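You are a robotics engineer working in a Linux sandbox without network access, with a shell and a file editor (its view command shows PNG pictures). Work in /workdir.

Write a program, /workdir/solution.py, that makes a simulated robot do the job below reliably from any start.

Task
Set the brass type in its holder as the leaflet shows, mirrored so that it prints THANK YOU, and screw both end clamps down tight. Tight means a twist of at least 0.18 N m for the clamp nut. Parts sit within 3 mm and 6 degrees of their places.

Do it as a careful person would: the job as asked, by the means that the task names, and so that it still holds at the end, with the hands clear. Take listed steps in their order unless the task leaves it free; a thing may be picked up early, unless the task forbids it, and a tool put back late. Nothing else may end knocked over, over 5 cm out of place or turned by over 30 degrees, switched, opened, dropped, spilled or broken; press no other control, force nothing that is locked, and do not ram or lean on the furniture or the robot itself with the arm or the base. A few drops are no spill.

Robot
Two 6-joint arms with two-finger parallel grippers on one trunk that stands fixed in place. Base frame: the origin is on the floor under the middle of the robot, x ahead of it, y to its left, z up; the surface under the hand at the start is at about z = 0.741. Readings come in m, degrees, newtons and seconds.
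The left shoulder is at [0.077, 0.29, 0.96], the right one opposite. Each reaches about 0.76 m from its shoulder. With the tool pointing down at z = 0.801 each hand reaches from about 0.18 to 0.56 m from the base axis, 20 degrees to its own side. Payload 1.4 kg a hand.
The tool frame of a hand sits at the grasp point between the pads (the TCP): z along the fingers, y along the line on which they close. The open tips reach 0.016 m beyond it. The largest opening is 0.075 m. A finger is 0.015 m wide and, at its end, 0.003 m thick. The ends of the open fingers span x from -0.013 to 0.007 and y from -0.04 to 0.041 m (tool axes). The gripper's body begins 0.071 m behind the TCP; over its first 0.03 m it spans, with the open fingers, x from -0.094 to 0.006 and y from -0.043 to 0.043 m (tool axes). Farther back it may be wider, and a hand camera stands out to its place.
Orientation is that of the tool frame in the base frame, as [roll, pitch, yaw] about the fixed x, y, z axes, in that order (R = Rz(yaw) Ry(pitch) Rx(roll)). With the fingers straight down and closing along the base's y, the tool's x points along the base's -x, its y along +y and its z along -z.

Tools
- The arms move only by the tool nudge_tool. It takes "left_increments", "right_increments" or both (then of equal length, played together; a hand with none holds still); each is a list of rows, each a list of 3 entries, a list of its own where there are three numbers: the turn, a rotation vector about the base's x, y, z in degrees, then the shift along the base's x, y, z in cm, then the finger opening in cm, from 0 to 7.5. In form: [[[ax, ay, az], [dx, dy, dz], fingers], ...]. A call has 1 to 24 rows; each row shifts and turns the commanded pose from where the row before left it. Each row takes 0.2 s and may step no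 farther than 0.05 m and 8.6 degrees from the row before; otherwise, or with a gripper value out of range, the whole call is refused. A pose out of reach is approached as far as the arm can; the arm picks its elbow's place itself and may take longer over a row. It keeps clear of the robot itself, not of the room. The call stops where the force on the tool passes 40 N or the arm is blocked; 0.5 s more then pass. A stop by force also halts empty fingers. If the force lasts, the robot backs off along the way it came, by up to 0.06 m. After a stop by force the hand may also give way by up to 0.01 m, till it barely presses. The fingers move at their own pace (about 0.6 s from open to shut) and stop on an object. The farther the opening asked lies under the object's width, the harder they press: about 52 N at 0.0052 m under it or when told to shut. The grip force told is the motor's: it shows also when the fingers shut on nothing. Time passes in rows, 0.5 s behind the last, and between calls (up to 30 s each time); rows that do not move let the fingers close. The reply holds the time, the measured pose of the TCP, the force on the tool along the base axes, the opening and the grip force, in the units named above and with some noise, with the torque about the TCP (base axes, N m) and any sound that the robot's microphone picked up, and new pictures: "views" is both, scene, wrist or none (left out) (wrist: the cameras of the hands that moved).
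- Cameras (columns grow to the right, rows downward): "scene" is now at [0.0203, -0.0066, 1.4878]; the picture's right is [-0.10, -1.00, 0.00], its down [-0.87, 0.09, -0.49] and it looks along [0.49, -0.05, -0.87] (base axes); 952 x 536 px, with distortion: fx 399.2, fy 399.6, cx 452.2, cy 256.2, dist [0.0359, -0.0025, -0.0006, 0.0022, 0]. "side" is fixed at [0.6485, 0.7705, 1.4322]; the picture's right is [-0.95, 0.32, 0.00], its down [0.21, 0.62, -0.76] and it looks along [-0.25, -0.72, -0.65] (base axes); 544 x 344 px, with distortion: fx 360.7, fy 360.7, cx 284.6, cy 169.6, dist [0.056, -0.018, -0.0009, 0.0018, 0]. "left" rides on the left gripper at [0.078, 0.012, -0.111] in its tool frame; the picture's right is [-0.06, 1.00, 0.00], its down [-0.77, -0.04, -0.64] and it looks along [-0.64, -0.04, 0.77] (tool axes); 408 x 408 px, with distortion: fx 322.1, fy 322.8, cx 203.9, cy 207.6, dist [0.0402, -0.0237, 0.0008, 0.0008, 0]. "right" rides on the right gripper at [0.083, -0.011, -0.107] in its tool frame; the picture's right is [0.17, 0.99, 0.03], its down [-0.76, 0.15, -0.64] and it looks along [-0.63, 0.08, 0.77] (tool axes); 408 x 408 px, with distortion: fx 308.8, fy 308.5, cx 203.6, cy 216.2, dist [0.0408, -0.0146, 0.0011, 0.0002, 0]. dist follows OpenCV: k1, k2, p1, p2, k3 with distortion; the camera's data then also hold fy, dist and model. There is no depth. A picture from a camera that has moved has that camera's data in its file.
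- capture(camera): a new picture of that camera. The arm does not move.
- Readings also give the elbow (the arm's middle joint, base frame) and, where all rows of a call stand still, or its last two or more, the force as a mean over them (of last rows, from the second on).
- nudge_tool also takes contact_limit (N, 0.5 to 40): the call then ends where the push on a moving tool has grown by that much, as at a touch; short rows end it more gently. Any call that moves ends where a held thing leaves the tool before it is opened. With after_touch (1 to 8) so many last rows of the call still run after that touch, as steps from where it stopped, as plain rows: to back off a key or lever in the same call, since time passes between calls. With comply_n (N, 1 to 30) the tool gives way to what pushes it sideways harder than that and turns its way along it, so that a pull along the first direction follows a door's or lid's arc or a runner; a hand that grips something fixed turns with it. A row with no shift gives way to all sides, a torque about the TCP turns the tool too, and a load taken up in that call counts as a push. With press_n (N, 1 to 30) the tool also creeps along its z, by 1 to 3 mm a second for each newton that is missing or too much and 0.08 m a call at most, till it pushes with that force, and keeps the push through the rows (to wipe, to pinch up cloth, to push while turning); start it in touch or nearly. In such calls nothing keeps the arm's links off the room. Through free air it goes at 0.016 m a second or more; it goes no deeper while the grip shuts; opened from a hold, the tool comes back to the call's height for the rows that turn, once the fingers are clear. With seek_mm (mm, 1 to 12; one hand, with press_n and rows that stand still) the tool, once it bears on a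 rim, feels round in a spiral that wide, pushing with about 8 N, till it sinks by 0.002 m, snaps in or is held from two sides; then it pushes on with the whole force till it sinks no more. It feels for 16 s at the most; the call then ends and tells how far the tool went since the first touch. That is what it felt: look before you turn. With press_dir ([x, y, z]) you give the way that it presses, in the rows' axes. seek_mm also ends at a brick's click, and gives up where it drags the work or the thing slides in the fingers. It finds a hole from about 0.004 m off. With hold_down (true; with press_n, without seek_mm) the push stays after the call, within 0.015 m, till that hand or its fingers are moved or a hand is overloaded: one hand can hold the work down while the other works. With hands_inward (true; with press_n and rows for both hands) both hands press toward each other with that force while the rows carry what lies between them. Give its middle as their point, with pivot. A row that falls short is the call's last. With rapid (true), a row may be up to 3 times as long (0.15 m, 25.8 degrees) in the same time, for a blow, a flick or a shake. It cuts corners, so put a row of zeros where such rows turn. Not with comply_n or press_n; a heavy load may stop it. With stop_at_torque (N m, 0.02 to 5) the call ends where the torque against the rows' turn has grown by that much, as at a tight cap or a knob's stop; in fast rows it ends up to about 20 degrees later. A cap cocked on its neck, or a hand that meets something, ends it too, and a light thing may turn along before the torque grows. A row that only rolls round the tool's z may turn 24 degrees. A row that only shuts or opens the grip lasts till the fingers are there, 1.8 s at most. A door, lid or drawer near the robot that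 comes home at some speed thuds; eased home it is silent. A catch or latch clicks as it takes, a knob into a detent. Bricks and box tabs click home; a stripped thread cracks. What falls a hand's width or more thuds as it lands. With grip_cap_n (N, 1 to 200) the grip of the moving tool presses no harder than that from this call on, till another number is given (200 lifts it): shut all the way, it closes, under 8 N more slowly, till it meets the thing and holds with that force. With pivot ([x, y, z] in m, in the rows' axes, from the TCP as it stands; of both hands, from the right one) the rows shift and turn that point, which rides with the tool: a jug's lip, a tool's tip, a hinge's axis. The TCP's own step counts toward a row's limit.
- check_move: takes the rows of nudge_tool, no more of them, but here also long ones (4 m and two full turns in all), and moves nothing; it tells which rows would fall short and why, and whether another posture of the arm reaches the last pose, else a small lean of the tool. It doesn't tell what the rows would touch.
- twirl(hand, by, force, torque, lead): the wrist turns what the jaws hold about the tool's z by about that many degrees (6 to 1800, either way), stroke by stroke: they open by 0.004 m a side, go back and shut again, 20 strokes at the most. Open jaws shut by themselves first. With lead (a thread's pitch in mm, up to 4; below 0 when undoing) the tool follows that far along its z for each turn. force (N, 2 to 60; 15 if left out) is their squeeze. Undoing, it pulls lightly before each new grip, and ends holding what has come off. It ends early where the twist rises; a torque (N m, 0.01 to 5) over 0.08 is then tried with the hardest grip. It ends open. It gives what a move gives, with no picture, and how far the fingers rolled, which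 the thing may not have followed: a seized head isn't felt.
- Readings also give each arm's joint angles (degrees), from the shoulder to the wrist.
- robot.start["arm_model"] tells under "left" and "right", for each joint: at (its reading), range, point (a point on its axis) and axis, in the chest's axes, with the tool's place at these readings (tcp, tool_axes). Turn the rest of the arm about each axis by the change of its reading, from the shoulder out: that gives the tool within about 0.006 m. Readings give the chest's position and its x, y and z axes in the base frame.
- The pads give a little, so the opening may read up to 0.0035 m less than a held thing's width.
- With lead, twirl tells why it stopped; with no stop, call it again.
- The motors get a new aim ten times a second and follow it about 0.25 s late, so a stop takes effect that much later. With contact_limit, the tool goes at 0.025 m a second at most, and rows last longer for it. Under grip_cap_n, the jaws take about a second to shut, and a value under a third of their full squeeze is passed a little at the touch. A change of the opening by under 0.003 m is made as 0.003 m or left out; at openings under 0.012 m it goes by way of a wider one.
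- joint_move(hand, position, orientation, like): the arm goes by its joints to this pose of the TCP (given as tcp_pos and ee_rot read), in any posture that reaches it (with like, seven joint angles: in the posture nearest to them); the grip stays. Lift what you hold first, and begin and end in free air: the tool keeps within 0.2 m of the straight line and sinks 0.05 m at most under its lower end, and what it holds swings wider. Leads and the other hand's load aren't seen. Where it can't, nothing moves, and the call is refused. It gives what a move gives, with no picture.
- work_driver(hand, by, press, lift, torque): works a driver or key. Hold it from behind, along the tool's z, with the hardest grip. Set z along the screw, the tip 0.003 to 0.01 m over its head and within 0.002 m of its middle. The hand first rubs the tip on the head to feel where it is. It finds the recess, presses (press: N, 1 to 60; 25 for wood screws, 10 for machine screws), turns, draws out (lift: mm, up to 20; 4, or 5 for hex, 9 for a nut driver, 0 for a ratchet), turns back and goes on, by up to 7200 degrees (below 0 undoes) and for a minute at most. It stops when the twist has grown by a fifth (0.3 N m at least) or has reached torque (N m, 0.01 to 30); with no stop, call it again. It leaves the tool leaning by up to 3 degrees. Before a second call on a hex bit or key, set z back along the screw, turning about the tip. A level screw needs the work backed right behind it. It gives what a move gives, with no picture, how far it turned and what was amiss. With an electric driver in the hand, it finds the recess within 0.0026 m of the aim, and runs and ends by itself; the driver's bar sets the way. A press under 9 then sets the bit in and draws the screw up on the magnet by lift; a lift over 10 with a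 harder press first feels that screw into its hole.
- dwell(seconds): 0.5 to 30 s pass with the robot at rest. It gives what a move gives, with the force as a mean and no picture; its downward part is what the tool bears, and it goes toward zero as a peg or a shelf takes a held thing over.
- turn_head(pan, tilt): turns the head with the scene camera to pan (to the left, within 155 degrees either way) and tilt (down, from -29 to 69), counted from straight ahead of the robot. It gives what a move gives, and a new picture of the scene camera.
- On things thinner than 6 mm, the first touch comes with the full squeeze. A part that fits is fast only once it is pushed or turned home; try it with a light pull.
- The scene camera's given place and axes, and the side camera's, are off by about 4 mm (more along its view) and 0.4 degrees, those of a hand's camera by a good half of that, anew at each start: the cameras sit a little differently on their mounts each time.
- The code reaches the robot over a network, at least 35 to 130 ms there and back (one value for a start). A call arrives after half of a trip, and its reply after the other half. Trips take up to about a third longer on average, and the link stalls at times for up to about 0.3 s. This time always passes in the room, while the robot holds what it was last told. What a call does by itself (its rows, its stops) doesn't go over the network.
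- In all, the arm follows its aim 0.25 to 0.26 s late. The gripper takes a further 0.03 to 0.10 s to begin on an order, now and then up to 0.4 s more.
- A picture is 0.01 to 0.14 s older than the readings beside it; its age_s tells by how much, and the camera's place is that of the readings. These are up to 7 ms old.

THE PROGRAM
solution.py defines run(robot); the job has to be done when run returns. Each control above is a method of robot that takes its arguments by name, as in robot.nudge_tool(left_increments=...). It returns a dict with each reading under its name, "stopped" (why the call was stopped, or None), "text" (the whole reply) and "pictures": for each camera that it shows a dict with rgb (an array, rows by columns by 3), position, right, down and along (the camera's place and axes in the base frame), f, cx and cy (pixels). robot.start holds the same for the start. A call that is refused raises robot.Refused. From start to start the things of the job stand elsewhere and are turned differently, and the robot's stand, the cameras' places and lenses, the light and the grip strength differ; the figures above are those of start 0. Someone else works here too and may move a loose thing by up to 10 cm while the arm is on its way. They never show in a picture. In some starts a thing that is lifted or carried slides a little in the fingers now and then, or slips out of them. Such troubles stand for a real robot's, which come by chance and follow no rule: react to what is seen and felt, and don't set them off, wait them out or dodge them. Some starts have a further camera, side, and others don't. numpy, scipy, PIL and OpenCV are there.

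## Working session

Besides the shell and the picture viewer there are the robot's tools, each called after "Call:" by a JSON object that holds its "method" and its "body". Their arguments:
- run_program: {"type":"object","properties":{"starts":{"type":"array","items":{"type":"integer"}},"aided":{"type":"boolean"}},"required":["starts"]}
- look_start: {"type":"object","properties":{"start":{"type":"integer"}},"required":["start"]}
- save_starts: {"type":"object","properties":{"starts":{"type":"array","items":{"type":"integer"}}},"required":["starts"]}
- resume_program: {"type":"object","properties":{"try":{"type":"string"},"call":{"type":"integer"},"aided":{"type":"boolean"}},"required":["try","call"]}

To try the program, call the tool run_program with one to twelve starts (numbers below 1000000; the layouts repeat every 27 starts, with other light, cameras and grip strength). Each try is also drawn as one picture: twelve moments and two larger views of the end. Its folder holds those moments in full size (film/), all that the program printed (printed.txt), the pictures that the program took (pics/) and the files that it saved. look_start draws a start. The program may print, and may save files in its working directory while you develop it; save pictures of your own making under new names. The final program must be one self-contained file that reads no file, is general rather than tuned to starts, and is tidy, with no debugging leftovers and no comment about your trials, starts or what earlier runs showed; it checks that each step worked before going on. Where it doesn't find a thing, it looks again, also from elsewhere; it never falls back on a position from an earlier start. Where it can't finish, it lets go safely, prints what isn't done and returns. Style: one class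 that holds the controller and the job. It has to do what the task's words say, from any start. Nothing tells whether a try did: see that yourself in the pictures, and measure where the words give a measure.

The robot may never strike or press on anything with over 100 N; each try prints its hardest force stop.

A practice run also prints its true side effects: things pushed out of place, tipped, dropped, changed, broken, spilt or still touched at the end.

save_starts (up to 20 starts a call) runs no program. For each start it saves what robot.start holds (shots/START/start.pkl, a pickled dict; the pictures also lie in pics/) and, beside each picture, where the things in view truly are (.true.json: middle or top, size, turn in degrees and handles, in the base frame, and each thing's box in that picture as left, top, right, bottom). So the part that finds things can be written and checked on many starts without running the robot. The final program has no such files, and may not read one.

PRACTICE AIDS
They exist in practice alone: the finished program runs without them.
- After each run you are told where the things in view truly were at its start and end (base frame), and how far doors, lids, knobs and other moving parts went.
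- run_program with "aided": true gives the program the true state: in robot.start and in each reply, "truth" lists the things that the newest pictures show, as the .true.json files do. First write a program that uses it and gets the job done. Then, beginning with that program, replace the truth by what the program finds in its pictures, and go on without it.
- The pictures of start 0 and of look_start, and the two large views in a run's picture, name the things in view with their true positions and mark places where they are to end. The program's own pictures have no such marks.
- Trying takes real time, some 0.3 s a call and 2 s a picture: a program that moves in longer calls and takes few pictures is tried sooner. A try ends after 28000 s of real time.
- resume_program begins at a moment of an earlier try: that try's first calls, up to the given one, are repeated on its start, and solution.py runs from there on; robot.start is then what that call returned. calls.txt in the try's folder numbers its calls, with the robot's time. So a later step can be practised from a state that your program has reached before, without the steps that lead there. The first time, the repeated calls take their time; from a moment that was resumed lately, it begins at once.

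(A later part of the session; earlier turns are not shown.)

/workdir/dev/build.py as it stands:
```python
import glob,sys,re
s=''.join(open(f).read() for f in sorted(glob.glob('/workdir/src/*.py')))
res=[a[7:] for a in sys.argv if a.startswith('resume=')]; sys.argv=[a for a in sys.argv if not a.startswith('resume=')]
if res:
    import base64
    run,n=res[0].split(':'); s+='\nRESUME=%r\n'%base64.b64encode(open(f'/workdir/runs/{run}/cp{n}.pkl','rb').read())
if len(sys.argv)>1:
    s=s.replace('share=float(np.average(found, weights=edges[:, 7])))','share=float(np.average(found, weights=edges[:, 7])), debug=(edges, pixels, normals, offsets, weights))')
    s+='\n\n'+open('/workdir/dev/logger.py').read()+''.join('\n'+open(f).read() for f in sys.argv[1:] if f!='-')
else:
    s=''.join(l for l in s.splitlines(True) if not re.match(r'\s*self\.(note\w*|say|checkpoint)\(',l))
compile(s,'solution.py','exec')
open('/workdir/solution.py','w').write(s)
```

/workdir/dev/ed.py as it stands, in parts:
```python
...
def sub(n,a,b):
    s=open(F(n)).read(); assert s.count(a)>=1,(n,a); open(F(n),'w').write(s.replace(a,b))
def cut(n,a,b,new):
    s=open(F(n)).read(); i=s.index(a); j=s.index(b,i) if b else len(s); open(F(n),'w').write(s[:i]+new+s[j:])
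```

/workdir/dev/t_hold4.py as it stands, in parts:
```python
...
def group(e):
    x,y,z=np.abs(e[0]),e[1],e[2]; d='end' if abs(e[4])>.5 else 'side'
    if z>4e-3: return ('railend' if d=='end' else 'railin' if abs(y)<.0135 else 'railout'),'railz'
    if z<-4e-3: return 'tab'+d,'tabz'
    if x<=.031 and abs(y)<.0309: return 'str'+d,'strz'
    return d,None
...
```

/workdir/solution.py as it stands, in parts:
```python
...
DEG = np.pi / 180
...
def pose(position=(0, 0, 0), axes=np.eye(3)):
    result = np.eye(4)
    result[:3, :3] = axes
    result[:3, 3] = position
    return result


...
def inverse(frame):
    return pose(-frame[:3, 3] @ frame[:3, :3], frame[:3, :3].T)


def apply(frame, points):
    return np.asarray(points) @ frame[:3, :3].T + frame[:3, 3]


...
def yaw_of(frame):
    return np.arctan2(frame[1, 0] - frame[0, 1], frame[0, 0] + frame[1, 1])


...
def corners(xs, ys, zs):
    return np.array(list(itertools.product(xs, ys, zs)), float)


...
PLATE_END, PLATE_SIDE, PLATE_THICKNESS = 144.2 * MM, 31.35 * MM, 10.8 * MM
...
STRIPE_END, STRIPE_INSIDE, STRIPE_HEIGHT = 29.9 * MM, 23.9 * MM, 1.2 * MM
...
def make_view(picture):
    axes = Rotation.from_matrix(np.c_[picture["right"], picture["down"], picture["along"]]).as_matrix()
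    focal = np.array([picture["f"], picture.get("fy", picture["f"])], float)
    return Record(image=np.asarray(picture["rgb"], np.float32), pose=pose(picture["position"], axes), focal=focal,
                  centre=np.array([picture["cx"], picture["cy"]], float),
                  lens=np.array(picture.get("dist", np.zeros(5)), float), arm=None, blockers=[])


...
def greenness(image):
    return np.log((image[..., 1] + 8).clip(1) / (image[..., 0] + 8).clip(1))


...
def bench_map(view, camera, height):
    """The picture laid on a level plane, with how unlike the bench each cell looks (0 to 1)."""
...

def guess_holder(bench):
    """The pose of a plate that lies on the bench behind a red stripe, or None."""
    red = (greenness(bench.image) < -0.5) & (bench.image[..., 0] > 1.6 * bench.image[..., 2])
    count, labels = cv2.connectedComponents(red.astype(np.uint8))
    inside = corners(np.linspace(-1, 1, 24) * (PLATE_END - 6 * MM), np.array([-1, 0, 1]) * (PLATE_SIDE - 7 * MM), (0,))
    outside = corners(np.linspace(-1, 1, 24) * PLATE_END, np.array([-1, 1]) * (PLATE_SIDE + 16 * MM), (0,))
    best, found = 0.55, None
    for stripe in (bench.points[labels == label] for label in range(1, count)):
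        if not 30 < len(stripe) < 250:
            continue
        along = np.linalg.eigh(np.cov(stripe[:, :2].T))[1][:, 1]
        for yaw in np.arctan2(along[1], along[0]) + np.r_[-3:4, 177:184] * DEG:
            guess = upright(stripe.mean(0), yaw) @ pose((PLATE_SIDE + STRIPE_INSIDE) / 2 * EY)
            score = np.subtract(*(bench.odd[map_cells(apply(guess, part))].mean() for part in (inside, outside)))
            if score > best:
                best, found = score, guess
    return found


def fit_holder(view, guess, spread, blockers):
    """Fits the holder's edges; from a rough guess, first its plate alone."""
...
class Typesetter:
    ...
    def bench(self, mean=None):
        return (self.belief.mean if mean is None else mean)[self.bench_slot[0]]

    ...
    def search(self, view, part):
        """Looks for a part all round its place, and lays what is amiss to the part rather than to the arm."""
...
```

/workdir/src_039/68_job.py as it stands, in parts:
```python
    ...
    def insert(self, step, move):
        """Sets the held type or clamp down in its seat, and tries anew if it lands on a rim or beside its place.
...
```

```bash
cd /workdir && grep -n "def greenness" -A6 solution.py; grep -n "def look_with_head" -A22 solution.py; grep -n "def view_of\|def make_view\|def picture" -A25 solution.py | head -80; sed -n 2095,2155p solution.py; cat dev/t_scene.py | head -60; cat dev/ed.py; ls src
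```

```text
568:def greenness(image):
569-    return np.log((image[..., 1] + 8).clip(1) / (image[..., 0] + 8).clip(1))
570-
571-
572-def match_type(view, foot, radius, names):
573-    """Scores each letter near a guessed foot pose in the camera's frame; gives name: (score, pose)."""
574-    step, half, yaws = 0.8 * MM, 14.4 * MM, np.arange(36) * 10 * DEG
1324:    def look_with_head(self, direction):
1325-        for arm in self.arms:
1326-            self.park(arm)
1327-        view = make_view(self.call("turn_head", pan=direction[0], tilt=direction[1])["pictures"]["scene"])
1328-        view.direction = direction
1329-        view.slots, view.camera = self.head_slots, lambda mean: view.pose @ screw(mean[self.head_slots])
1330-        return view
1331-
1332-    def sight(self, view, slots, place):
1333-        """How a thing's pose in the camera's frame follows from the unknowns, and which of them matter."""
1334-        return lambda mean: inverse(view.camera(mean)) @ place(mean), np.r_[view.slots, self.bench_slot, slots]
1335-
1336-    def screens(self, view, but=None):
1337-        """The solids of the parts, in the camera's frame."""
1338-        places = [(part, self.place_of(part)) for part in self.lying() if part.name]
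1339-        places += [(arm.held, self.tool(arm) @ arm.grip) for arm in self.arms if arm.held]
1340-        local = inverse(view.camera(self.belief.mean))
1341-        return [(local @ place, SHAPES[part.name].solids[0]) for part, place in places if part is not but]
1342-
1343-    def see_holder(self, view):
1344-        """Ties the camera to the holder; if that shows clearly where it was not expected, the arm has given way."""
1345-        predict, slots = self.sight(view, self.holder_slots, self.holder)
1346-        (guess, spread), screens = foresee(self.belief, predict, slots), self.screens(view)
416:def make_view(picture):
417-    axes = Rotation.from_matrix(np.c_[picture["right"], picture["down"], picture["along"]]).as_matrix()
418-    focal = np.array([picture["f"], picture.get("fy", picture["f"])], float)
419-    return Record(image=np.asarray(picture["rgb"], np.float32), pose=pose(picture["position"], axes), focal=focal,
420-                  centre=np.array([picture["cx"], picture["cy"]], float),
421-                  lens=np.array(picture.get("dist", np.zeros(5)), float), arm=None, blockers=[])
422-
423-
424-def project(view, points):
425-    """Pixels of points given in the camera's frame."""
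426-    flat = np.clip(points[..., :2] / np.maximum(points[..., 2:], 1e-3), -2, 2)
427-    x, y = flat[..., 0], flat[..., 1]
428-    k1, k2, p1, p2, k3 = view.lens
429-    r2 = x * x + y * y
430-    gain = 1 + r2 * (k1 + r2 * (k2 + r2 * k3))
431-    bent = np.stack([x * gain + 2 * p1 * x * y + p2 * (r2 + 2 * x * x),
432-                     y * gain + p1 * (r2 + 2 * y * y) + 2 * p2 * x * y], -1)
433-    return bent * view.focal + view.centre
434-
435-
436-def in_sight(view, points, blockers=(), border=4):
437-    """Which of the points, given in the camera's frame, show in the picture."""
438-    pixels = project(view, points)
439-    seen = (np.abs(points[..., :2]).max(-1) < 1.6 * points[..., 2]) & (points[..., 2] > 0.02)
440-    seen &= ((pixels > border) & (pixels < np.array(view.image.shape[1::-1]) - 1 - border)).all(-1)
441-    for frame, planes in [*view.blockers, *blockers]:
    def persist(self, action):
        """Repeats an action, beginning anew after each setback, till it tells that it is done."""
        setbacks = Counter()
        for _ in range(MOST_MOVES):
            try:
                self.free_hands()
                if action():
                    return True
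            except (Setback, self.robot.Refused) as setback:
                print(f"Setback: {setback}")
                self.shaken = True
                setbacks[str(setback)] += 1
                if setbacks[str(setback)] == MOST_REPEATS:
                    break
        return False

    def prepare(self):
        if self.room is None:
            self.find_holder()
        for arm in self.arms:
            self.calibrate(arm)
        return True

    def proofread(self):
        """Looks the finished row over; a step whose part has left its seat no longer counts as done."""
        for step in self.steps:
            step.done = self.stays(step)
        return True

    def stand_back(self):
        for arm in self.arms:
            self.park(arm)
        return True

    def abandon(self):
        """With no way left to tidy up, sets down what is held right below the hand and lifts the hands clear."""
        for arm in self.arms:
            with suppress(Setback, self.robot.Refused):
                if arm.held:
                    place = self.tool(arm) @ arm.grip
                    self.touch_down(arm, shifted(place, (self.bench() - place[2, 3]) * EZ))
                    self.open_up(arm)
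                self.glide(arm, self.raised(self.tool(arm)))

    def work(self):
        if self.persist(self.prepare):
            self.persist(self.gather)
            for _ in range(2 * len(self.steps)):
                if not self.persist(self.advance):
                    break
                if self.steps[-1].done:
                    self.persist(self.proofread)
                    break
        if not self.persist(self.stand_back):
            self.abandon()
        undone = [step.name for step in self.steps_left()]
        print("Not done: " + ", ".join(undone) if undone else "The type is set and both clamps are tight.")


def run(robot):
    Typesetter(robot).work()
from core import *
ims=[]
for run in sys.argv[1:]:
    L=loadrun(run); e=[e for e in L if e['name']=='turn_head'][0]; v=make_view(pic(e['r']['pictures']['scene']))
    t=time.time(); b=bench_map(v,v.pose,.752); H=guess_holder(b)
    f=fit_holder(v,inverse(v.pose)@H,np.diag([.008,.008,.008,.01,.01,.05])**2); H=v.pose@f.pose
    print(run,H[:3,3],yaw_of(H)/DEG,tilt_of(H)/DEG,f.share,f.count)
    H=upright(H[:3,3],yaw_of(H)); eye=v.pose[:3,3]
    cov=np.zeros(b.odd.shape,np.uint8)
    for box in (corners((-PLATE_END,PLATE_END),(-PLATE_SIDE,PLATE_SIDE),(-PLATE_THICKNESS,0)),corners((-TAB_END,TAB_END),(-TAB_SIDE,TAB_SIDE),(-PLATE_THICKNESS,-4*MM))): cov|=silhouette(b,eye,apply(H,box))
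    big,tall=tall_things(b,cov); P=loose_things(b,cov|big); print(len(P),time.time()-t)
    T=[t for t in e['r'].get('truth',[]) if tname(t)]
    print([round(min(np.linalg.norm(np.array(t['centre'][:2])-p[:2]) for p in P)*1e3) for t in T])
    im=b.image[:,:,::-1].clip(0,255).astype(np.uint8).copy(); im[big>0,0]=255; im[tall>0,2]=255; im[tall>0,1]//=2
    for p in P: r,c=map_cells(p); cv2.circle(im,(int(c),int(r)),10,(255,0,255),1)
    ims.append(im.transpose(1,0,2)[::-1,::-1])
mont(ims,2)
import glob
def F(n): return glob.glob(f'/workdir/src/{n}_*')[0]
def sub(n,a,b):
    s=open(F(n)).read(); assert s.count(a)>=1,(n,a); open(F(n),'w').write(s.replace(a,b))
def cut(n,a,b,new):
    s=open(F(n)).read(); i=s.index(a); j=s.index(b,i) if b else len(s); open(F(n),'w').write(s[:i]+new+s[j:])
10_geometry.py
20_shapes.py
25_grasp.py
30_vision.py
35_bench.py
40_arm.py
50_settings.py
60_control.py
62_move.py
64_look.py
66_plan.py
68_job.py
90_run.py
```

```bash
cd /workdir && cat runs/064_start1239/pics/003_scene.json; echo; ls shots | wc -l; ls -d runs/*start* | wc -l; cat > dev/t_red.py <<'E'
import sys,glob,json,re,numpy as np,cv2
sys.path.insert(0,'/workdir')
from solution import *
def load(p):
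    d=json.load(open(p[:-4]+'.json')); d['rgb']=cv2.imread(p)[:,:,::-1]; return make_view(d)
if __name__=='__main__':
  for p in sorted(glob.glob('runs/064_start1239/pics/0[01]?_scene.png')):
    v=load(p); b=bench_map(v,v.pose,.753)
    red=(greenness(b.image)<-.5)&(b.image[...,0]>1.6*b.image[...,2])
    near=np.linalg.norm(b.points[...,:2]-(.44,.063),axis=-1)<.05
    g=guess_holder(b)
    print(p[-13:],(red&near).sum(),round(greenness(b.image)[near].min(),2),None if g is None else g[:2,3].round(3))
E
python3 dev/t_red.py
```

```text
{"position": [0.0235, 0.0001, 1.4908], "right": [0.0018, -1.0, 0.0], "down": [-0.8487, -0.0015, -0.5288], "along": [0.5288, 0.001, -0.8487], "f": 361.9, "cx": 459.1, "cy": 271.3, "fy": 361.6, "dist": [-0.0022, 0.0016, 0.0006, -0.001, 0], "model": "radial", "age_s": 0.03}
50
263
000_scene.png 20 -0.6 None
003_scene.png 5 -0.52 None
004_scene.png 27 -0.58 None
005_scene.png 23 -0.58 None
006_scene.png 23 -0.63 None
007_scene.png 13 -0.57 None
008_scene.png 27 -0.61 None
009_scene.png 29 -0.62 None
010_scene.png 36 -0.59 [0.476 0.061]
011_scene.png 8 -0.56 None
012_scene.png 25 -0.6 None
013_scene.png 24 -0.62 None
014_scene.png 21 -0.63 None
015_scene.png 5 -0.55 None
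016_scene.png 29 -0.62 None
017_scene.png 25 -0.6 None
018_scene.png 24 -0.62 None
```

```bash
cd /workdir && md5sum solution.py && cat > dev/t_red2.py <<'E'
from t_red import *
import os
seen={}
for d in sorted(glob.glob('/workdir/runs/*start*')):
    s=re.search(r'start(\d+)',d).group(1)
    p=d+'/pics/003_scene.png'
    if os.path.exists(p): seen[s]=p
print(len(seen))
rows=[]
for s,p in seen.items():
    v=load(p); b=bench_map(v,v.pose,.753); g=guess_holder(b)
    if g is None: print(s,'none'); continue
    loc=apply(inverse(g),b.points)
    near=(abs(loc[...,0])<.04)&(abs(loc[...,1]+(PLATE_SIDE+STRIPE_INSIDE)/2)<.012)
    t=greenness(b.image); rb=b.image[...,0]/b.image[...,2].clip(1)
    plate=(abs(loc[...,0])<.11)&(abs(loc[...,1])<.015)
    red=(t<-.5)&(rb>1.6)
    rows.append((int((red&near).sum()),s,round(float(t[near].min()),2),round(float(rb[near].max()),2),int(((t<-.5)&near).sum()),int(((rb>1.6)&near).sum()),round(float(np.median(t[plate])),2),round(float(np.median(rb[plate])),2)))
rows.sort()
for r in rows[:14]+rows[-6:]: print(r)
json.dump(seen,open('/workdir/dev/first_heads.json','w'))
E
cd dev && python3 t_red2.py; grep -n "MOST_REPEATS =" ../solution.py; grep -n "MAP_STEP =\|MAP_HALF\b.*=\|STRIPE" ../solution.py; grep -n "greenness" ../solution.py
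```

```text
11ede27193a53aef0f9f5a314ced19e4  solution.py
159
39 none
1113 none
1239 none
(41, '1219', -0.67, 2.21, 41, 72, 0.09, 0.96)
(44, '1013', -0.87, 3.05, 44, 65, -0.01, 0.95)
(51, '1003', -0.74, 2.53, 51, 76, 0.02, 0.97)
(51, '1227', -0.68, 2.41, 51, 91, 0.03, 1.05)
(54, '1015', -0.71, 2.66, 54, 83, 0.13, 0.97)
(54, '1115', -0.66, 2.21, 54, 56, -0.01, 0.96)
(56, '1109', -0.73, 2.12, 56, 57, -0.04, 1.04)
(56, '1126', -0.76, 2.53, 56, 81, 0.08, 0.91)
(56, '1224', -0.83, 2.92, 56, 76, 0.07, 0.91)
(57, '1107', -1.08, 3.29, 57, 77, 0.04, 1.02)
(57, '1124', -0.84, 2.35, 57, 57, 0.04, 0.94)
(57, '1225', -0.92, 3.76, 57, 78, 0.03, 0.97)
(58, '1201', -0.79, 1.99, 63, 58, -0.03, 0.94)
(58, '43', -0.71, 2.46, 58, 85, 0.01, 1.03)
(106, '1146', -1.04, 3.22, 106, 126, -0.07, 1.13)
(107, '1121', -1.11, 2.85, 107, 107, -0.12, 1.14)
(109, '34', -1.29, 4.11, 109, 121, -0.11, 1.18)
(110, '147', -1.26, 3.93, 110, 123, -0.06, 1.19)
(110, '61', -1.34, 16.67, 110, 181, -0.08, 1.19)
(122, '1005', -1.13, 3.85, 122, 190, -0.05, 1.22)
1000:MOST_MOVES, MOST_REPEATS = 120, 8
158:STRIPE_END, STRIPE_INSIDE, STRIPE_HEIGHT = 29.9 * MM, 23.9 * MM, 1.2 * MM
256:    stripe = ring_samples(rectangle(-STRIPE_END, STRIPE_END, -PLATE_SIDE, -STRIPE_INSIDE), STRIPE_HEIGHT, 2 * MM, TINT)
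689:MAP_STEP, MAP_HALF, MAP_MIDDLE = 2 * MM, (0.36, 0.66), 0.54 * EX
734:            guess = upright(stripe.mean(0), yaw) @ pose((PLATE_SIDE + STRIPE_INSIDE) / 2 * EY)
471:    greening = gaussian_filter1d(greenness(profile), 4, axis=1, order=1, mode="nearest")[:, 1:-1]
568:def greenness(image):
593:    score, place = peak((correlate(-greenness(image), valid, body, margin)
599:    return -np.log(image[..., 1].clip(0) + 15) - 1.5 * greenness(image).clip(0)
664:        _, place = match_block(view, middle, radius, ON_RIM, lambda image: -greenness(image))
696:    tint = greenness(image)
724:    red = (greenness(bench.image) < -0.5) & (bench.image[..., 0] > 1.6 * bench.image[..., 2])
```

```bash
cd /workdir && diff -r src src_064 && echo same; cd dev && python3 - <<'E'
from ed import *
cut(35,'def guess_holder(bench):','    inside = corners(','''def red_patches(bench):
    """The points of each patch of about the stripe's size, for shades of red from deep to pale."""
    redness = -np.maximum(greenness(bench.image), greenness(bench.image[..., ::2]))
    for shade in (0.7, 0.5, 0.35, 0.2):
        _, labels = cv2.connectedComponents((redness > shade).astype(np.uint8))
        sizes = np.bincount(labels.ravel())
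        yield from (bench.points[labels == label] for label in np.flatnonzero((sizes > 30) & (sizes < 250)))


def guess_holder(bench):
    """The pose of a plate that lies on the bench behind a red stripe, or None."""
''')
sub(35,'''    for stripe in (bench.points[labels == label] for label in range(1, count)):
        if not 30 < len(stripe) < 250:
            continue
''','''    for stripe in red_patches(bench):
''')
sub(35,'''    redness = -np.maximum(greenness(bench.image), greenness(bench.image[..., ::2]))
''','''    red, green, blue = np.moveaxis(np.log(bench.image.clip(0) + 8), -1, 0)
''')
sub(35,'(redness > shade)','(red > np.maximum(green, blue) + shade)')
E
cd .. && python3 dev/build.py && python3 dev/lint.py && diff solution.py dev/sol_064.py
cat > dev/t_red3.py <<'E'
from t_red import *
import sol_064 as old, time
from multiprocessing import Pool
seen=json.load(open('/workdir/dev/first_heads.json'))
S=np.diag([.008,.008,.008,.01,.01,.05])**2
def one(a):
    s,p=a; out=[]
    ref=None
    for gain,blur in (((1,1,1),0),((.88,1,1),0),((1.1,1,.9),0),((.92,1,1.1),.7)):
        v=load(p); v.image=(v.image*np.float32(gain)).clip(0,255)
        if blur: v.image=cv2.GaussianBlur(v.image,None,blur)
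        b=bench_map(v,v.pose,.753); t=time.time(); g=guess_holder(b); t=time.time()-t; o=old.guess_holder(b)
        if g is None: out.append((None,o is not None)); continue
        f=fit_holder(v,inverse(v.pose)@g,S,[]); H=v.pose@f.pose
        fo=None if o is None else fit_holder(v,inverse(v.pose)@o,S,[])
        d=None if o is None else float(np.linalg.norm((v.pose@fo.pose-H)[:2,3])*1e3)
        out.append((round(f.share,2),None if o is None else round(fo.share,2),None if d is None else round(d,1),round(float(np.linalg.norm((g-H)[:2,3])*1e3),1),round(yaw_of(g)/DEG),round(t,2)))
    return s,out
if __name__=='__main__':
    items=list(seen.items())+[('1239_%d'%i,'/workdir/runs/064_start1239/pics/%03d_scene.png'%i) for i in range(4,19)]
    R=Pool(4).map(one,items)
    for k in range(4):
        print('variant',k,'none new',sum(r[k][0] is None for _,r in R),'none old',sum(not r[k][1] for _,r in R),'new share<=.6',sum(r[k][0] is not None and r[k][0]<=.6 for _,r in R),'old share<=.6',sum(r[k][0] is not None and r[k][1] is not None and r[k][1]<=.6 for _,r in R))
    for s,r in R:
        x=r[0]
        if x[0] is None or x[0]<.8 or x[1] is None or x[2]>1.5: print(s,x)
E
cd dev && timeout 550 python3 t_red3.py
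```

```text
same
unused ['__init__']
default never overridden holder mean
attrs never read set()
long [] debug []
722,730d721
< def red_patches(bench):
<     """The points of each patch of about the stripe's size, for shades of red from deep to pale."""
<     red, green, blue = np.moveaxis(np.log(bench.image.clip(0) + 8), -1, 0)
<     for shade in (0.7, 0.5, 0.35, 0.2):
<         _, labels = cv2.connectedComponents((red > np.maximum(green, blue) + shade).astype(np.uint8))
<         sizes = np.bincount(labels.ravel())
<         yield from (bench.points[labels == label] for label in np.flatnonzero((sizes > 30) & (sizes < 250)))
< 
< 
732a724,725
>     red = (greenness(bench.image) < -0.5) & (bench.image[..., 0] > 1.6 * bench.image[..., 2])
>     count, labels = cv2.connectedComponents(red.astype(np.uint8))
736c729,731
<     for stripe in red_patches(bench):
---
>     for stripe in (bench.points[labels == label] for label in range(1, count)):
>         if not 30 < len(stripe) < 250:
>             continue
variant 0 none new 0 none old 17 new share<=.6 0 old share<=.6 0
variant 1 none new 0 none old 31 new share<=.6 0 old share<=.6 0
variant 2 none new 0 none old 0 new share<=.6 0 old share<=.6 0
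variant 3 none new 1 none old 63 new share<=.6 0 old share<=.6 0
39 (0.91, None, None, 1.9, -96, 0.02)
1113 (0.98, None, None, 2.0, -90, 0.02)
1239 (0.99, None, None, 6.4, -96, 0.01)
1239_4 (0.99, None, None, 6.5, -95, 0.01)
1239_5 (0.99, None, None, 5.8, -96, 0.01)
1239_6 (0.98, None, None, 7.3, -96, 0.01)
1239_7 (1.0, None, None, 6.8, -96, 0.01)
1239_8 (0.99, None, None, 6.8, -97, 0.01)
1239_9 (0.99, None, None, 5.3, -96, 0.01)
1239_11 (0.99, None, None, 5.9, -95, 0.02)
1239_12 (0.99, None, None, 6.9, -96, 0.03)
1239_13 (0.98, None, None, 5.0, -96, 0.03)
1239_14 (0.99, None, None, 6.7, -95, 0.02)
1239_15 (0.99, None, None, 6.3, -96, 0.03)
1239_16 (0.99, None, None, 6.4, -96, 0.01)
1239_17 (0.99, None, None, 5.2, -96, 0.02)
1239_18 (0.99, None, None, 7.0, -96, 0.01)
```

```bash
cd /workdir && cp solution.py dev/sol_065.py && cp -r src src_065 && md5sum solution.py
```

```text
954777850c121226975baac0399af0d8  solution.py
```

Call:
{"method": "run_program", "body": {"starts": [1239,1248,1249,1250,1251,1252,1253,1254,1255,1256,1257,1258]}}

```text
start 1239: the program ran to its end; ended at 1548 s after 1036 calls; force stops 0; side effects: none; picture: runs/065_start1239/film.png
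truly, at the start (base frame, m): letter t type middle [0.311, -0.17, 0.752], turned 137.0 degrees; letter h type middle [0.378, 0.131, 0.752], turned 152.0 degrees; letter a type middle [0.577, -0.178, 0.752], turned 161.0 degrees; letter n type middle [0.549, -0.027, 0.752], turned 54.0 degrees; letter k type middle [0.396, -0.055, 0.752], turned -154.0 degrees; heart type middle [0.554, 0.115, 0.752], turned -172.0 degrees; letter y type middle [0.559, 0.188, 0.752], turned -57.0 degrees; letter o type middle [0.615, 0.069, 0.752], turned 130.0 degrees; letter u type middle [0.337, -0.018, 0.752], turned -1.0 degrees; end clamp middle [0.435, -0.194, 0.745], turned 117.0 degrees; end clamp middle [0.501, -0.351, 0.745], turned 18.0 degrees; clamp nut middle [0.453, 0.27, 0.746], turned 10.0 degrees; clamp nut middle [0.539, 0.056, 0.746], turned 70.0 degrees; proof card middle [0.757, -0.214, 0.847], turned -102.0 degrees
truly, at the end (base frame, m): letter t type middle [0.457, -0.013, 0.764], turned -96.0 degrees; letter h type middle [0.458, 0.003, 0.764], turned 83.0 degrees; letter a type middle [0.461, 0.021, 0.764], turned -97.0 degrees; letter n type middle [0.463, 0.04, 0.764], turned 83.0 degrees; letter k type middle [0.465, 0.057, 0.764], turned -97.0 degrees; heart type middle [0.467, 0.076, 0.764], turned -97.0 degrees; letter y type middle [0.469, 0.098, 0.764], turned -97.0 degrees; letter o type middle [0.472, 0.116, 0.764], turned 83.0 degrees; letter u type middle [0.474, 0.134, 0.764], turned -97.0 degrees; end clamp middle [0.453, -0.046, 0.757], turned -96.0 degrees; end clamp middle [0.477, 0.168, 0.757], turned 84.0 degrees; clamp nut middle [0.452, -0.058, 0.769], turned 93.0 degrees; clamp nut middle [0.479, 0.18, 0.769], turned -1.0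 degrees; glitter jar middle [0.622, -0.556, 0.768], turned -119.0 degrees
The type is set and both clamps are tight.

start 1248: the program ran to its end; ended at 2194 s after 1437 calls; force stops 0; side effects: none; picture: runs/065_start1248/film.png
truly, at the start (base frame, m): letter t type middle [0.542, 0.374, 0.746], turned 69.0 degrees; letter h type middle [0.646, 0.335, 0.746], turned -29.0 degrees; letter a type middle [0.423, 0.123, 0.746], turned 171.0 degrees; letter n type middle [0.369, -0.02, 0.746], turned 24.0 degrees; letter k type middle [0.374, 0.403, 0.746], turned -89.0 degrees; heart type middle [0.637, 0.124, 0.746], turned 59.0 degrees; letter y type middle [0.583, 0.106, 0.746], turned 169.0 degrees; letter o type middle [0.559, 0.34, 0.746], turned -67.0 degrees; letter u type middle [0.383, 0.109, 0.746], turned -92.0 degrees; end clamp middle [0.37, -0.128, 0.74], turned 14.0 degrees; end clamp middle [0.419, 0.339, 0.74], turned 61.0 degrees; clamp nut middle [0.501, -0.135, 0.74], turned 47.0 degrees; clamp nut middle [0.697, -0.096, 0.74], turned 103.0 degrees
truly, at the end (base frame, m): letter t type middle [0.531, 0.055, 0.758], turned -90.0 degrees; letter h type middle [0.531, 0.071, 0.758], turned -90.0 degrees; letter a type middle [0.531, 0.089, 0.758], turned -90.0 degrees; letter n type middle [0.531, 0.107, 0.758], turned -90.0 degrees; letter k type middle [0.531, 0.124, 0.758], turned -90.0 degrees; heart type middle [0.531, 0.144, 0.758], turned -90.0 degrees; letter y type middle [0.53, 0.164, 0.758], turned -89.0 degrees; letter o type middle [0.531, 0.182, 0.758], turned 90.0 degrees; letter u type middle [0.53, 0.201, 0.758], turned -90.0 degrees; end clamp middle [0.53, 0.235, 0.752], turned 90.0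 degrees; end clamp middle [0.531, 0.021, 0.752], turned -90.0 degrees; clamp nut middle [0.531, 0.009, 0.763], turned 178.0 degrees; clamp nut middle [0.53, 0.248, 0.763], turned -43.0 degrees
Setback: stopped in row 6 (left hand): the held thing left the tool; the commanded pose is now the measured one
Setback: stopped in row 8 (left hand): the held thing left the tool; the commanded pose is now the measured one
Setback: stopped in row 6 (left hand): the held thing left the tool; the commanded pose is now the measured one
The type is set and both clamps are tight.

start 1249: the program ran to its end; ended at 1876 s after 1261 calls; force stops 0; side effects: none; picture: runs/065_start1249/film.png
truly, at the start (base frame, m): letter t type middle [0.604, 0.18, 0.747], turned -2.0 degrees; letter h type middle [0.484, 0.16, 0.747], turned 134.0 degrees; letter a type middle [0.406, -0.01, 0.747], turned -74.0 degrees; letter n type middle [0.699, -0.086, 0.747], turned -98.0 degrees; letter k type middle [0.572, 0.247, 0.747], turned 173.0 degrees; heart type middle [0.384, 0.271, 0.747], turned 106.0 degrees; letter y type middle [0.449, 0.097, 0.747], turned -43.0 degrees; letter o type middle [0.456, -0.032, 0.747], turned -147.0 degrees; letter u type middle [0.53, 0.33, 0.747], turned -145.0 degrees; end clamp middle [0.488, 0.046, 0.74], turned -43.0 degrees; end clamp middle [0.68, 0.005, 0.74], turned 58.0 degrees; clamp nut middle [0.518, -0.294, 0.741], turned -87.0 degrees; clamp nut middle [0.411, 0.38, 0.741], turned 12.0 degrees
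truly, at the end (base frame, m): letter t type middle [0.56, 0.002, 0.759], turned -87.0 degrees; letter h type middle [0.559, 0.019, 0.759], turned 93.0 degrees; letter a type middle [0.558, 0.037, 0.759], turned -87.0 degrees; letter n type middle [0.557, 0.056, 0.759], turned 93.0 degrees; letter k type middle [0.556, 0.073, 0.759], turned -87.0 degrees; heart type middle [0.554, 0.092, 0.759], turned -86.0 degrees; letter y type middle [0.553, 0.112, 0.759], turned -87.0 degrees; letter o type middle [0.552, 0.13, 0.759], turned 94.0 degrees; letter u type middle [0.551, 0.148, 0.759], turned -86.0 degrees; end clamp middle [0.548, 0.183, 0.752], turned 94.0 degrees; end clamp middle [0.562, -0.032, 0.752], turned -87.0 degrees; clamp nut middle [0.563, -0.044, 0.764], turned 59.0 degrees; clamp nut middle [0.547, 0.194, 0.764], turned -76.0 degrees
The type is set and both clamps are tight.

start 1250: the program ran to its end; ended at 1610 s after 1076 calls; force stops 0; side effects: none; picture: runs/065_start1250/film.png
truly, at the start (base frame, m): letter t type middle [0.695, -0.02, 0.753], turned 56.0 degrees; letter h type middle [0.571, -0.057, 0.753], turned 4.0 degrees; letter a type middle [0.478, 0.292, 0.753], turned 24.0 degrees; letter n type middle [0.55, 0.035, 0.753], turned 6.0 degrees; letter k type middle [0.378, -0.095, 0.753], turned 120.0 degrees; heart type middle [0.571, -0.18, 0.753], turned 38.0 degrees; letter y type middle [0.366, 0.054, 0.753], turned 128.0 degrees; letter o type middle [0.516, 0.168, 0.753], turned -70.0 degrees; letter u type middle [0.394, 0.241, 0.753], turned 104.0 degrees; end clamp middle [0.569, -0.383, 0.746], turned 156.0 degrees; end clamp middle [0.539, 0.277, 0.746], turned -139.0 degrees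; clamp nut middle [0.413, -0.211, 0.747], turned -16.0 degrees; clamp nut middle [0.503, -0.393, 0.747], turned 163.0 degrees; proof card middle [0.725, -0.271, 0.848], turned -93.0 degrees
truly, at the end (base frame, m): letter t type middle [0.48, -0.075, 0.765], turned -91.0 degrees; letter h type middle [0.48, -0.058, 0.765], turned 89.0 degrees; letter a type middle [0.481, -0.04, 0.765], turned -92.0 degrees; letter n type middle [0.481, -0.022, 0.765], turned -92.0 degrees; letter k type middle [0.482, -0.005, 0.765], turned -92.0 degrees; heart type middle [0.482, 0.014, 0.765], turned -92.0 degrees; letter y type middle [0.482, 0.034, 0.765], turned -91.0 degrees; letter o type middle [0.483, 0.054, 0.765], turned -92.0 degrees; letter u type middle [0.484, 0.072, 0.765], turned -92.0 degrees; end clamp middle [0.478, -0.108, 0.758], turned -92.0 degrees; end clamp middle [0.484, 0.106, 0.758], turned 89.0 degrees; clamp nut middle [0.478, -0.121, 0.77], turned 161.0 degrees; clamp nut middle [0.484, 0.118, 0.77], turned 75.0 degrees
The type is set and both clamps are tight.

start 1251: the program ran to its end; ended at 2048 s after 1337 calls; force stops 0; side effects: none; picture: runs/065_start1251/film.png
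truly, at the start (base frame, m): letter t type middle [0.628, 0.182, 0.743], turned 36.0 degrees; letter h type middle [0.448, 0.338, 0.743], turned 159.0 degrees; letter a type middle [0.267, -0.108, 0.743], turned -46.0 degrees; letter n type middle [0.429, 0.129, 0.743], turned -136.0 degrees; letter k type middle [0.474, 0.49, 0.743], turned 160.0 degrees; heart type middle [0.646, 0.294, 0.743], turned 134.0 degrees; letter y type middle [0.616, 0.103, 0.743], turned 140.0 degrees; letter o type middle [0.548, 0.412, 0.743], turned 36.0 degrees; letter u type middle [0.565, -0.098, 0.743], turned -11.0 degrees; end clamp middle [0.552, -0.227, 0.736], turned -10.0 degrees; end clamp middle [0.562, 0.289, 0.736], turned 105.0 degrees; clamp nut middle [0.615, 0.033, 0.737], turned 51.0 degrees; clamp nut middle [0.374, 0.087, 0.737], turned 29.0 degrees
truly, at the end (base frame, m): letter t type middle [0.499, 0.0, 0.755], turned -96.0 degrees; letter h type middle [0.501, 0.016, 0.755], turned 84.0 degrees; letter a type middle [0.502, 0.034, 0.755], turned -96.0 degrees; letter n type middle [0.504, 0.052, 0.755], turned 84.0 degrees; letter k type middle [0.506, 0.069, 0.755], turned -96.0 degrees; heart type middle [0.508, 0.088, 0.755], turned -96.0 degrees; letter y type middle [0.51, 0.107, 0.755], turned -96.0 degrees; letter o type middle [0.512, 0.126, 0.755], turned 84.0 degrees; letter u type middle [0.514, 0.146, 0.755], turned -95.0 degrees; end clamp middle [0.495, -0.033, 0.748], turned -96.0 degrees; end clamp middle [0.518, 0.18, 0.748], turned 85.0 degrees; clamp nut middle [0.519, 0.192, 0.76], turned -14.0 degrees; clamp nut middle [0.494, -0.046, 0.76], turned -159.0 degrees; glitter jar middle [0.669, -0.531, 0.752], turned -74.0 degrees
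Setback: the clamp is not where it was
Setback: stopped in row 21 (left hand): the held thing left the tool; the commanded pose is now the measured one
The type is set and both clamps are tight.

start 1252: the program ran to its end; ended at 1919 s after 1335 calls; force stops 0; side effects: none; picture: runs/065_start1252/film.png
truly, at the start (base frame, m): letter t type middle [0.556, 0.156, 0.759], turned 125.0 degrees; letter h type middle [0.578, -0.008, 0.759], turned -147.0 degrees; letter a type middle [0.312, 0.038, 0.759], turned -41.0 degrees; letter n type middle [0.376, 0.391, 0.759], turned 104.0 degrees; letter k type middle [0.339, 0.297, 0.759], turned 83.0 degrees; heart type middle [0.359, 0.129, 0.759], turned 164.0 degrees; letter y type middle [0.441, 0.259, 0.759], turned -131.0 degrees; letter o type middle [0.571, 0.086, 0.759], turned 141.0 degrees; letter u type middle [0.528, 0.206, 0.759], turned -14.0 degrees; end clamp middle [0.265, -0.131, 0.752], turned -151.0 degrees; end clamp middle [0.503, 0.061, 0.752], turned -37.0 degrees; clamp nut middle [0.564, 0.444, 0.753], turned -96.0 degrees; clamp nut middle [0.512, -0.265, 0.753], turned 121.0 degrees; proof card middle [0.637, -0.239, 0.854], turned -82.0 degrees
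truly, at the end (base frame, m): letter t type middle [0.442, 0.009, 0.771], turned -84.0 degrees; letter h type middle [0.439, 0.025, 0.771], turned -84.0 degrees; letter a type middle [0.438, 0.043, 0.771], turned -84.0 degrees; letter n type middle [0.436, 0.061, 0.771], turned 96.0 degrees; letter k type middle [0.434, 0.077, 0.771], turned -84.0 degrees; heart type middle [0.432, 0.097, 0.771], turned -84.0 degrees; letter y type middle [0.43, 0.118, 0.771], turned -84.0 degrees; letter o type middle [0.428, 0.137, 0.771], turned 96.0 degrees; letter u type middle [0.426, 0.155, 0.771], turned -84.0 degrees; end clamp middle [0.422, 0.189, 0.764], turned 96.0 degrees; end clamp middle [0.444, -0.025, 0.764], turned -84.0 degrees; clamp nut middle [0.421, 0.201, 0.776], turned 142.0 degrees; clamp nut middle [0.446, -0.037, 0.776], turned -43.0 degrees
Setback: stopped in row 7 (left hand): the held thing left the tool; the commanded pose is now the measured one
The type is set and both clamps are tight.

start 1253: the program ran to its end; ended at 1757 s after 1157 calls; force stops 0; side effects: none; picture: runs/065_start1253/film.png
truly, at the start (base frame, m): letter t type middle [0.423, -0.152, 0.744], turned -30.0 degrees; letter h type middle [0.398, 0.048, 0.744], turned -90.0 degrees; letter a type middle [0.484, -0.193, 0.744], turned -137.0 degrees; letter n type middle [0.671, 0.053, 0.744], turned -146.0 degrees; letter k type middle [0.631, 0.075, 0.744], turned 137.0 degrees; heart type middle [0.545, 0.131, 0.744], turned -68.0 degrees; letter y type middle [0.363, -0.1, 0.744], turned -167.0 degrees; letter o type middle [0.582, -0.304, 0.744], turned -51.0 degrees; letter u type middle [0.692, -0.249, 0.744], turned 24.0 degrees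; end clamp middle [0.459, -0.107, 0.738], turned 106.0 degrees; end clamp middle [0.622, -0.137, 0.738], turned -6.0 degrees; clamp nut middle [0.536, -0.48, 0.738], turned 46.0 degrees; clamp nut middle [0.541, 0.242, 0.738], turned 46.0 degrees
truly, at the end (base frame, m): letter t type middle [0.548, -0.138, 0.756], turned -86.0 degrees; letter h type middle [0.547, -0.122, 0.756], turned -86.0 degrees; letter a type middle [0.545, -0.104, 0.756], turned -86.0 degrees; letter n type middle [0.545, -0.086, 0.756], turned -86.0 degrees; letter k type middle [0.543, -0.069, 0.756], turned -87.0 degrees; heart type middle [0.542, -0.05, 0.756], turned -87.0 degrees; letter y type middle [0.541, -0.029, 0.756], turned -86.0 degrees; letter o type middle [0.539, -0.009, 0.756], turned 94.0 degrees; letter u type middle [0.538, 0.01, 0.756], turned -87.0 degrees; end clamp middle [0.549, -0.172, 0.75], turned -86.0 degrees; end clamp middle [0.536, 0.044, 0.75], turned 93.0 degrees; clamp nut middle [0.551, -0.183, 0.761], turned -84.0 degrees; clamp nut middle [0.535, 0.055, 0.761], turned -55.0 degrees
The type is set and both clamps are tight.

start 1254: the program ran to its end; ended at 1821 s after 1223 calls; force stops 0; side effects: none; picture: runs/065_start1254/film.png
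truly, at the start (base frame, m): letter t type middle [0.465, -0.002, 0.749], turned 127.0 degrees; letter h type middle [0.706, 0.021, 0.749], turned 133.0 degrees; letter a type middle [0.384, -0.001, 0.749], turned -121.0 degrees; letter n type middle [0.651, 0.283, 0.749], turned -75.0 degrees; letter k type middle [0.555, -0.167, 0.749], turned -80.0 degrees; heart type middle [0.645, 0.146, 0.749], turned -129.0 degrees; letter y type middle [0.418, 0.298, 0.749], turned 111.0 degrees; letter o type middle [0.513, -0.305, 0.749], turned 126.0 degrees; letter u type middle [0.6, 0.299, 0.749], turned -168.0 degrees; end clamp middle [0.505, -0.398, 0.742], turned 85.0 degrees; end clamp middle [0.453, 0.083, 0.742], turned -151.0 degrees; clamp nut middle [0.486, 0.373, 0.743], turned 103.0 degrees; clamp nut middle [0.394, -0.21, 0.743], turned 157.0 degrees
truly, at the end (base frame, m): letter t type middle [0.539, -0.058, 0.761], turned -95.0 degrees; letter h type middle [0.54, -0.041, 0.761], turned 85.0 degrees; letter a type middle [0.542, -0.024, 0.761], turned -95.0 degrees; letter n type middle [0.544, -0.006, 0.761], turned -95.0 degrees; letter k type middle [0.545, 0.012, 0.761], turned -95.0 degrees; heart type middle [0.547, 0.032, 0.761], turned -95.0 degrees; letter y type middle [0.549, 0.052, 0.761], turned -95.0 degrees; letter o type middle [0.55, 0.07, 0.761], turned -96.0 degrees; letter u type middle [0.552, 0.089, 0.761], turned -95.0 degrees; end clamp middle [0.536, -0.091, 0.754], turned -95.0 degrees; end clamp middle [0.556, 0.123, 0.754], turned 85.0 degrees; clamp nut middle [0.556, 0.134, 0.766], turned 10.0 degrees; clamp nut middle [0.534, -0.104, 0.766], turned -62.0 degrees
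The type is set and both clamps are tight.

start 1255: the program ran to its end; ended at 1737 s after 1136 calls; force stops 0; side effects: none; picture: runs/065_start1255/film.png
truly, at the start (base frame, m): letter t type middle [0.551, -0.04, 0.743], turned -19.0 degrees; letter h type middle [0.582, 0.216, 0.743], turned 169.0 degrees; letter a type middle [0.59, -0.289, 0.743], turned -13.0 degrees; letter n type middle [0.537, -0.138, 0.743], turned 17.0 degrees; letter k type middle [0.557, 0.136, 0.743], turned 25.0 degrees; heart type middle [0.534, 0.076, 0.743], turned 13.0 degrees; letter y type middle [0.328, -0.075, 0.743], turned 80.0 degrees; letter o type middle [0.574, -0.005, 0.743], turned 24.0 degrees; letter u type middle [0.32, 0.031, 0.743], turned 95.0 degrees; end clamp middle [0.593, -0.104, 0.737], turned 25.0 degrees; end clamp middle [0.431, 0.302, 0.737], turned -125.0 degrees; clamp nut middle [0.52, -0.293, 0.738], turned -168.0 degrees; clamp nut middle [0.349, -0.019, 0.738], turned 49.0 degrees
truly, at the end (base frame, m): letter t type middle [0.445, -0.039, 0.755], turned -94.0 degrees; letter h type middle [0.446, -0.023, 0.755], turned 86.0 degrees; letter a type middle [0.447, -0.005, 0.755], turned -94.0 degrees; letter n type middle [0.448, 0.013, 0.755], turned 86.0 degrees; letter k type middle [0.45, 0.031, 0.755], turned -95.0 degrees; heart type middle [0.451, 0.05, 0.755], turned -95.0 degrees; letter y type middle [0.453, 0.069, 0.755], turned -95.0 degrees; letter o type middle [0.454, 0.088, 0.755], turned 86.0 degrees; letter u type middle [0.456, 0.107, 0.755], turned -94.0 degrees; end clamp middle [0.458, 0.142, 0.749], turned 87.0 degrees; end clamp middle [0.443, -0.073, 0.749], turned -93.0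 degrees; clamp nut middle [0.459, 0.154, 0.761], turned 98.0 degrees; clamp nut middle [0.441, -0.085, 0.761], turned -173.0 degrees; glitter jar middle [0.627, -0.559, 0.753], turned -150.0 degrees
Setback: there is no way to grip the clamp
The type is set and both clamps are tight.

start 1256: the program ran to its end; ended at 1772 s after 1140 calls; force stops 0; side effects: none; picture: runs/065_start1256/film.png
truly, at the start (base frame, m): letter t type middle [0.638, 0.343, 0.755], turned 99.0 degrees; letter h type middle [0.327, -0.001, 0.755], turned -42.0 degrees; letter a type middle [0.539, -0.058, 0.755], turned 46.0 degrees; letter n type middle [0.604, 0.104, 0.755], turned -154.0 degrees; letter k type middle [0.548, 0.059, 0.755], turned 167.0 degrees; heart type middle [0.389, 0.027, 0.755], turned 174.0 degrees; letter y type middle [0.593, -0.346, 0.755], turned 155.0 degrees; letter o type middle [0.456, 0.367, 0.755], turned -98.0 degrees; letter u type middle [0.315, -0.068, 0.755], turned -1.0 degrees; end clamp middle [0.431, -0.236, 0.749], turned 74.0 degrees; end clamp middle [0.523, 0.17, 0.749], turned -61.0 degrees; clamp nut middle [0.316, 0.14, 0.75], turned 100.0 degrees; clamp nut middle [0.417, -0.303, 0.75], turned 4.0 degrees
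truly, at the end (base frame, m): letter t type middle [0.451, -0.009, 0.767], turned -92.0 degrees; letter h type middle [0.452, 0.007, 0.767], turned 88.0 degrees; letter a type middle [0.453, 0.025, 0.767], turned -93.0 degrees; letter n type middle [0.453, 0.043, 0.767], turned 88.0 degrees; letter k type middle [0.454, 0.06, 0.767], turned -92.0 degrees; heart type middle [0.455, 0.079, 0.767], turned -92.0 degrees; letter y type middle [0.456, 0.099, 0.767], turned -92.0 degrees; letter o type middle [0.457, 0.118, 0.767], turned -93.0 degrees; letter u type middle [0.458, 0.138, 0.767], turned -93.0 degrees; end clamp middle [0.459, 0.172, 0.761], turned 86.0 degrees; end clamp middle [0.449, -0.042, 0.761], turned -92.0 degrees; clamp nut middle [0.459, 0.184, 0.773], turned 4.0 degrees; clamp nut middle [0.449, -0.055, 0.773], turned -151.0 degrees
The type is set and both clamps are tight.

start 1257: the program ran to its end; ended at 1534 s after 1015 calls; force stops 0; side effects: none; picture: runs/065_start1257/film.png
truly, at the start (base frame, m): letter t type middle [0.504, 0.357, 0.752], turned 118.0 degrees; letter h type middle [0.531, -0.263, 0.752], turned -51.0 degrees; letter a type middle [0.569, 0.316, 0.752], turned -42.0 degrees; letter n type middle [0.604, 0.073, 0.752], turned 148.0 degrees; letter k type middle [0.496, 0.056, 0.752], turned -59.0 degrees; heart type middle [0.567, 0.043, 0.752], turned -53.0 degrees; letter y type middle [0.515, 0.137, 0.752], turned -135.0 degrees; letter o type middle [0.452, -0.166, 0.752], turned 132.0 degrees; letter u type middle [0.377, -0.046, 0.752], turned 16.0 degrees; end clamp middle [0.36, 0.097, 0.746], turned -135.0 degrees; end clamp middle [0.492, 0.257, 0.746], turned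 67.0 degrees; clamp nut middle [0.513, -0.033, 0.746], turned 70.0 degrees; clamp nut middle [0.324, -0.183, 0.746], turned -83.0 degrees; leaflet middle [0.752, 0.278, 0.873], turned -89.0 degrees
truly, at the end (base frame, m): letter t type middle [0.443, -0.041, 0.764], turned -86.0 degrees; letter h type middle [0.441, -0.024, 0.764], turned 94.0 degrees; letter a type middle [0.441, -0.005, 0.764], turned -86.0 degrees; letter n type middle [0.439, 0.014, 0.764], turned 93.0 degrees; letter k type middle [0.438, 0.03, 0.764], turned -87.0 degrees; heart type middle [0.437, 0.049, 0.764], turned -87.0 degrees; letter y type middle [0.436, 0.069, 0.764], turned -87.0 degrees; letter o type middle [0.434, 0.088, 0.764], turned -87.0 degrees; letter u type middle [0.433, 0.106, 0.764], turned -86.0 degrees; end clamp middle [0.445, -0.074, 0.758], turned -86.0 degrees; end clamp middle [0.431, 0.141, 0.758], turned 94.0 degrees; clamp nut middle [0.43, 0.153, 0.769], turned 6.0 degrees; clamp nut middle [0.446, -0.086, 0.769], turned 85.0 degrees
The type is set and both clamps are tight.

start 1258: the program ran to its end; ended at 1772 s after 1212 calls; force stops 0; side effects: none; picture: runs/065_start1258/film.png
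truly, at the start (base frame, m): letter t type middle [0.533, 0.342, 0.752], turned -50.0 degrees; letter h type middle [0.447, 0.2, 0.752], turned 169.0 degrees; letter a type middle [0.371, 0.108, 0.752], turned 94.0 degrees; letter n type middle [0.592, -0.194, 0.752], turned 162.0 degrees; letter k type middle [0.527, -0.057, 0.752], turned 24.0 degrees; heart type middle [0.321, -0.265, 0.752], turned 175.0 degrees; letter y type middle [0.538, 0.17, 0.752], turned -63.0 degrees; letter o type middle [0.352, -0.051, 0.752], turned -169.0 degrees; letter u type middle [0.372, 0.044, 0.752], turned -93.0 degrees; end clamp middle [0.509, -0.405, 0.745], turned 145.0 degrees; end clamp middle [0.299, 0.14, 0.745], turned 89.0 degrees; clamp nut middle [0.35, -0.091, 0.746], turned 53.0 degrees; clamp nut middle [0.461, -0.328, 0.746], turned 38.0 degrees; proof card middle [0.746, -0.237, 0.847], turned -94.0 degrees
truly, at the end (base frame, m): letter t type middle [0.451, -0.091, 0.764], turned -92.0 degrees; letter h type middle [0.452, -0.075, 0.764], turned 88.0 degrees; letter a type middle [0.452, -0.057, 0.764], turned -92.0 degrees; letter n type middle [0.452, -0.039, 0.764], turned -92.0 degrees; letter k type middle [0.453, -0.022, 0.764], turned -92.0 degrees; heart type middle [0.454, -0.002, 0.764], turned -92.0 degrees; letter y type middle [0.454, 0.017, 0.764], turned -92.0 degrees; letter o type middle [0.455, 0.036, 0.764], turned -92.0 degrees; letter u type middle [0.456, 0.055, 0.764], turned -92.0 degrees; end clamp middle [0.45, -0.125, 0.757], turned -92.0 degrees; end clamp middle [0.456, 0.089, 0.757], turned 88.0 degrees; clamp nut middle [0.45, -0.137, 0.769], turned -119.0 degrees; clamp nut middle [0.457, 0.102, 0.769], turned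 -52.0 degrees; glitter jar middle [0.626, -0.604, 0.768], turned -88.0 degrees
Setback: stopped in row 9 (left hand): the held thing left the tool; the commanded pose is now the measured one
Setback: the nut is not where it was
The type is set and both clamps are tight.
```

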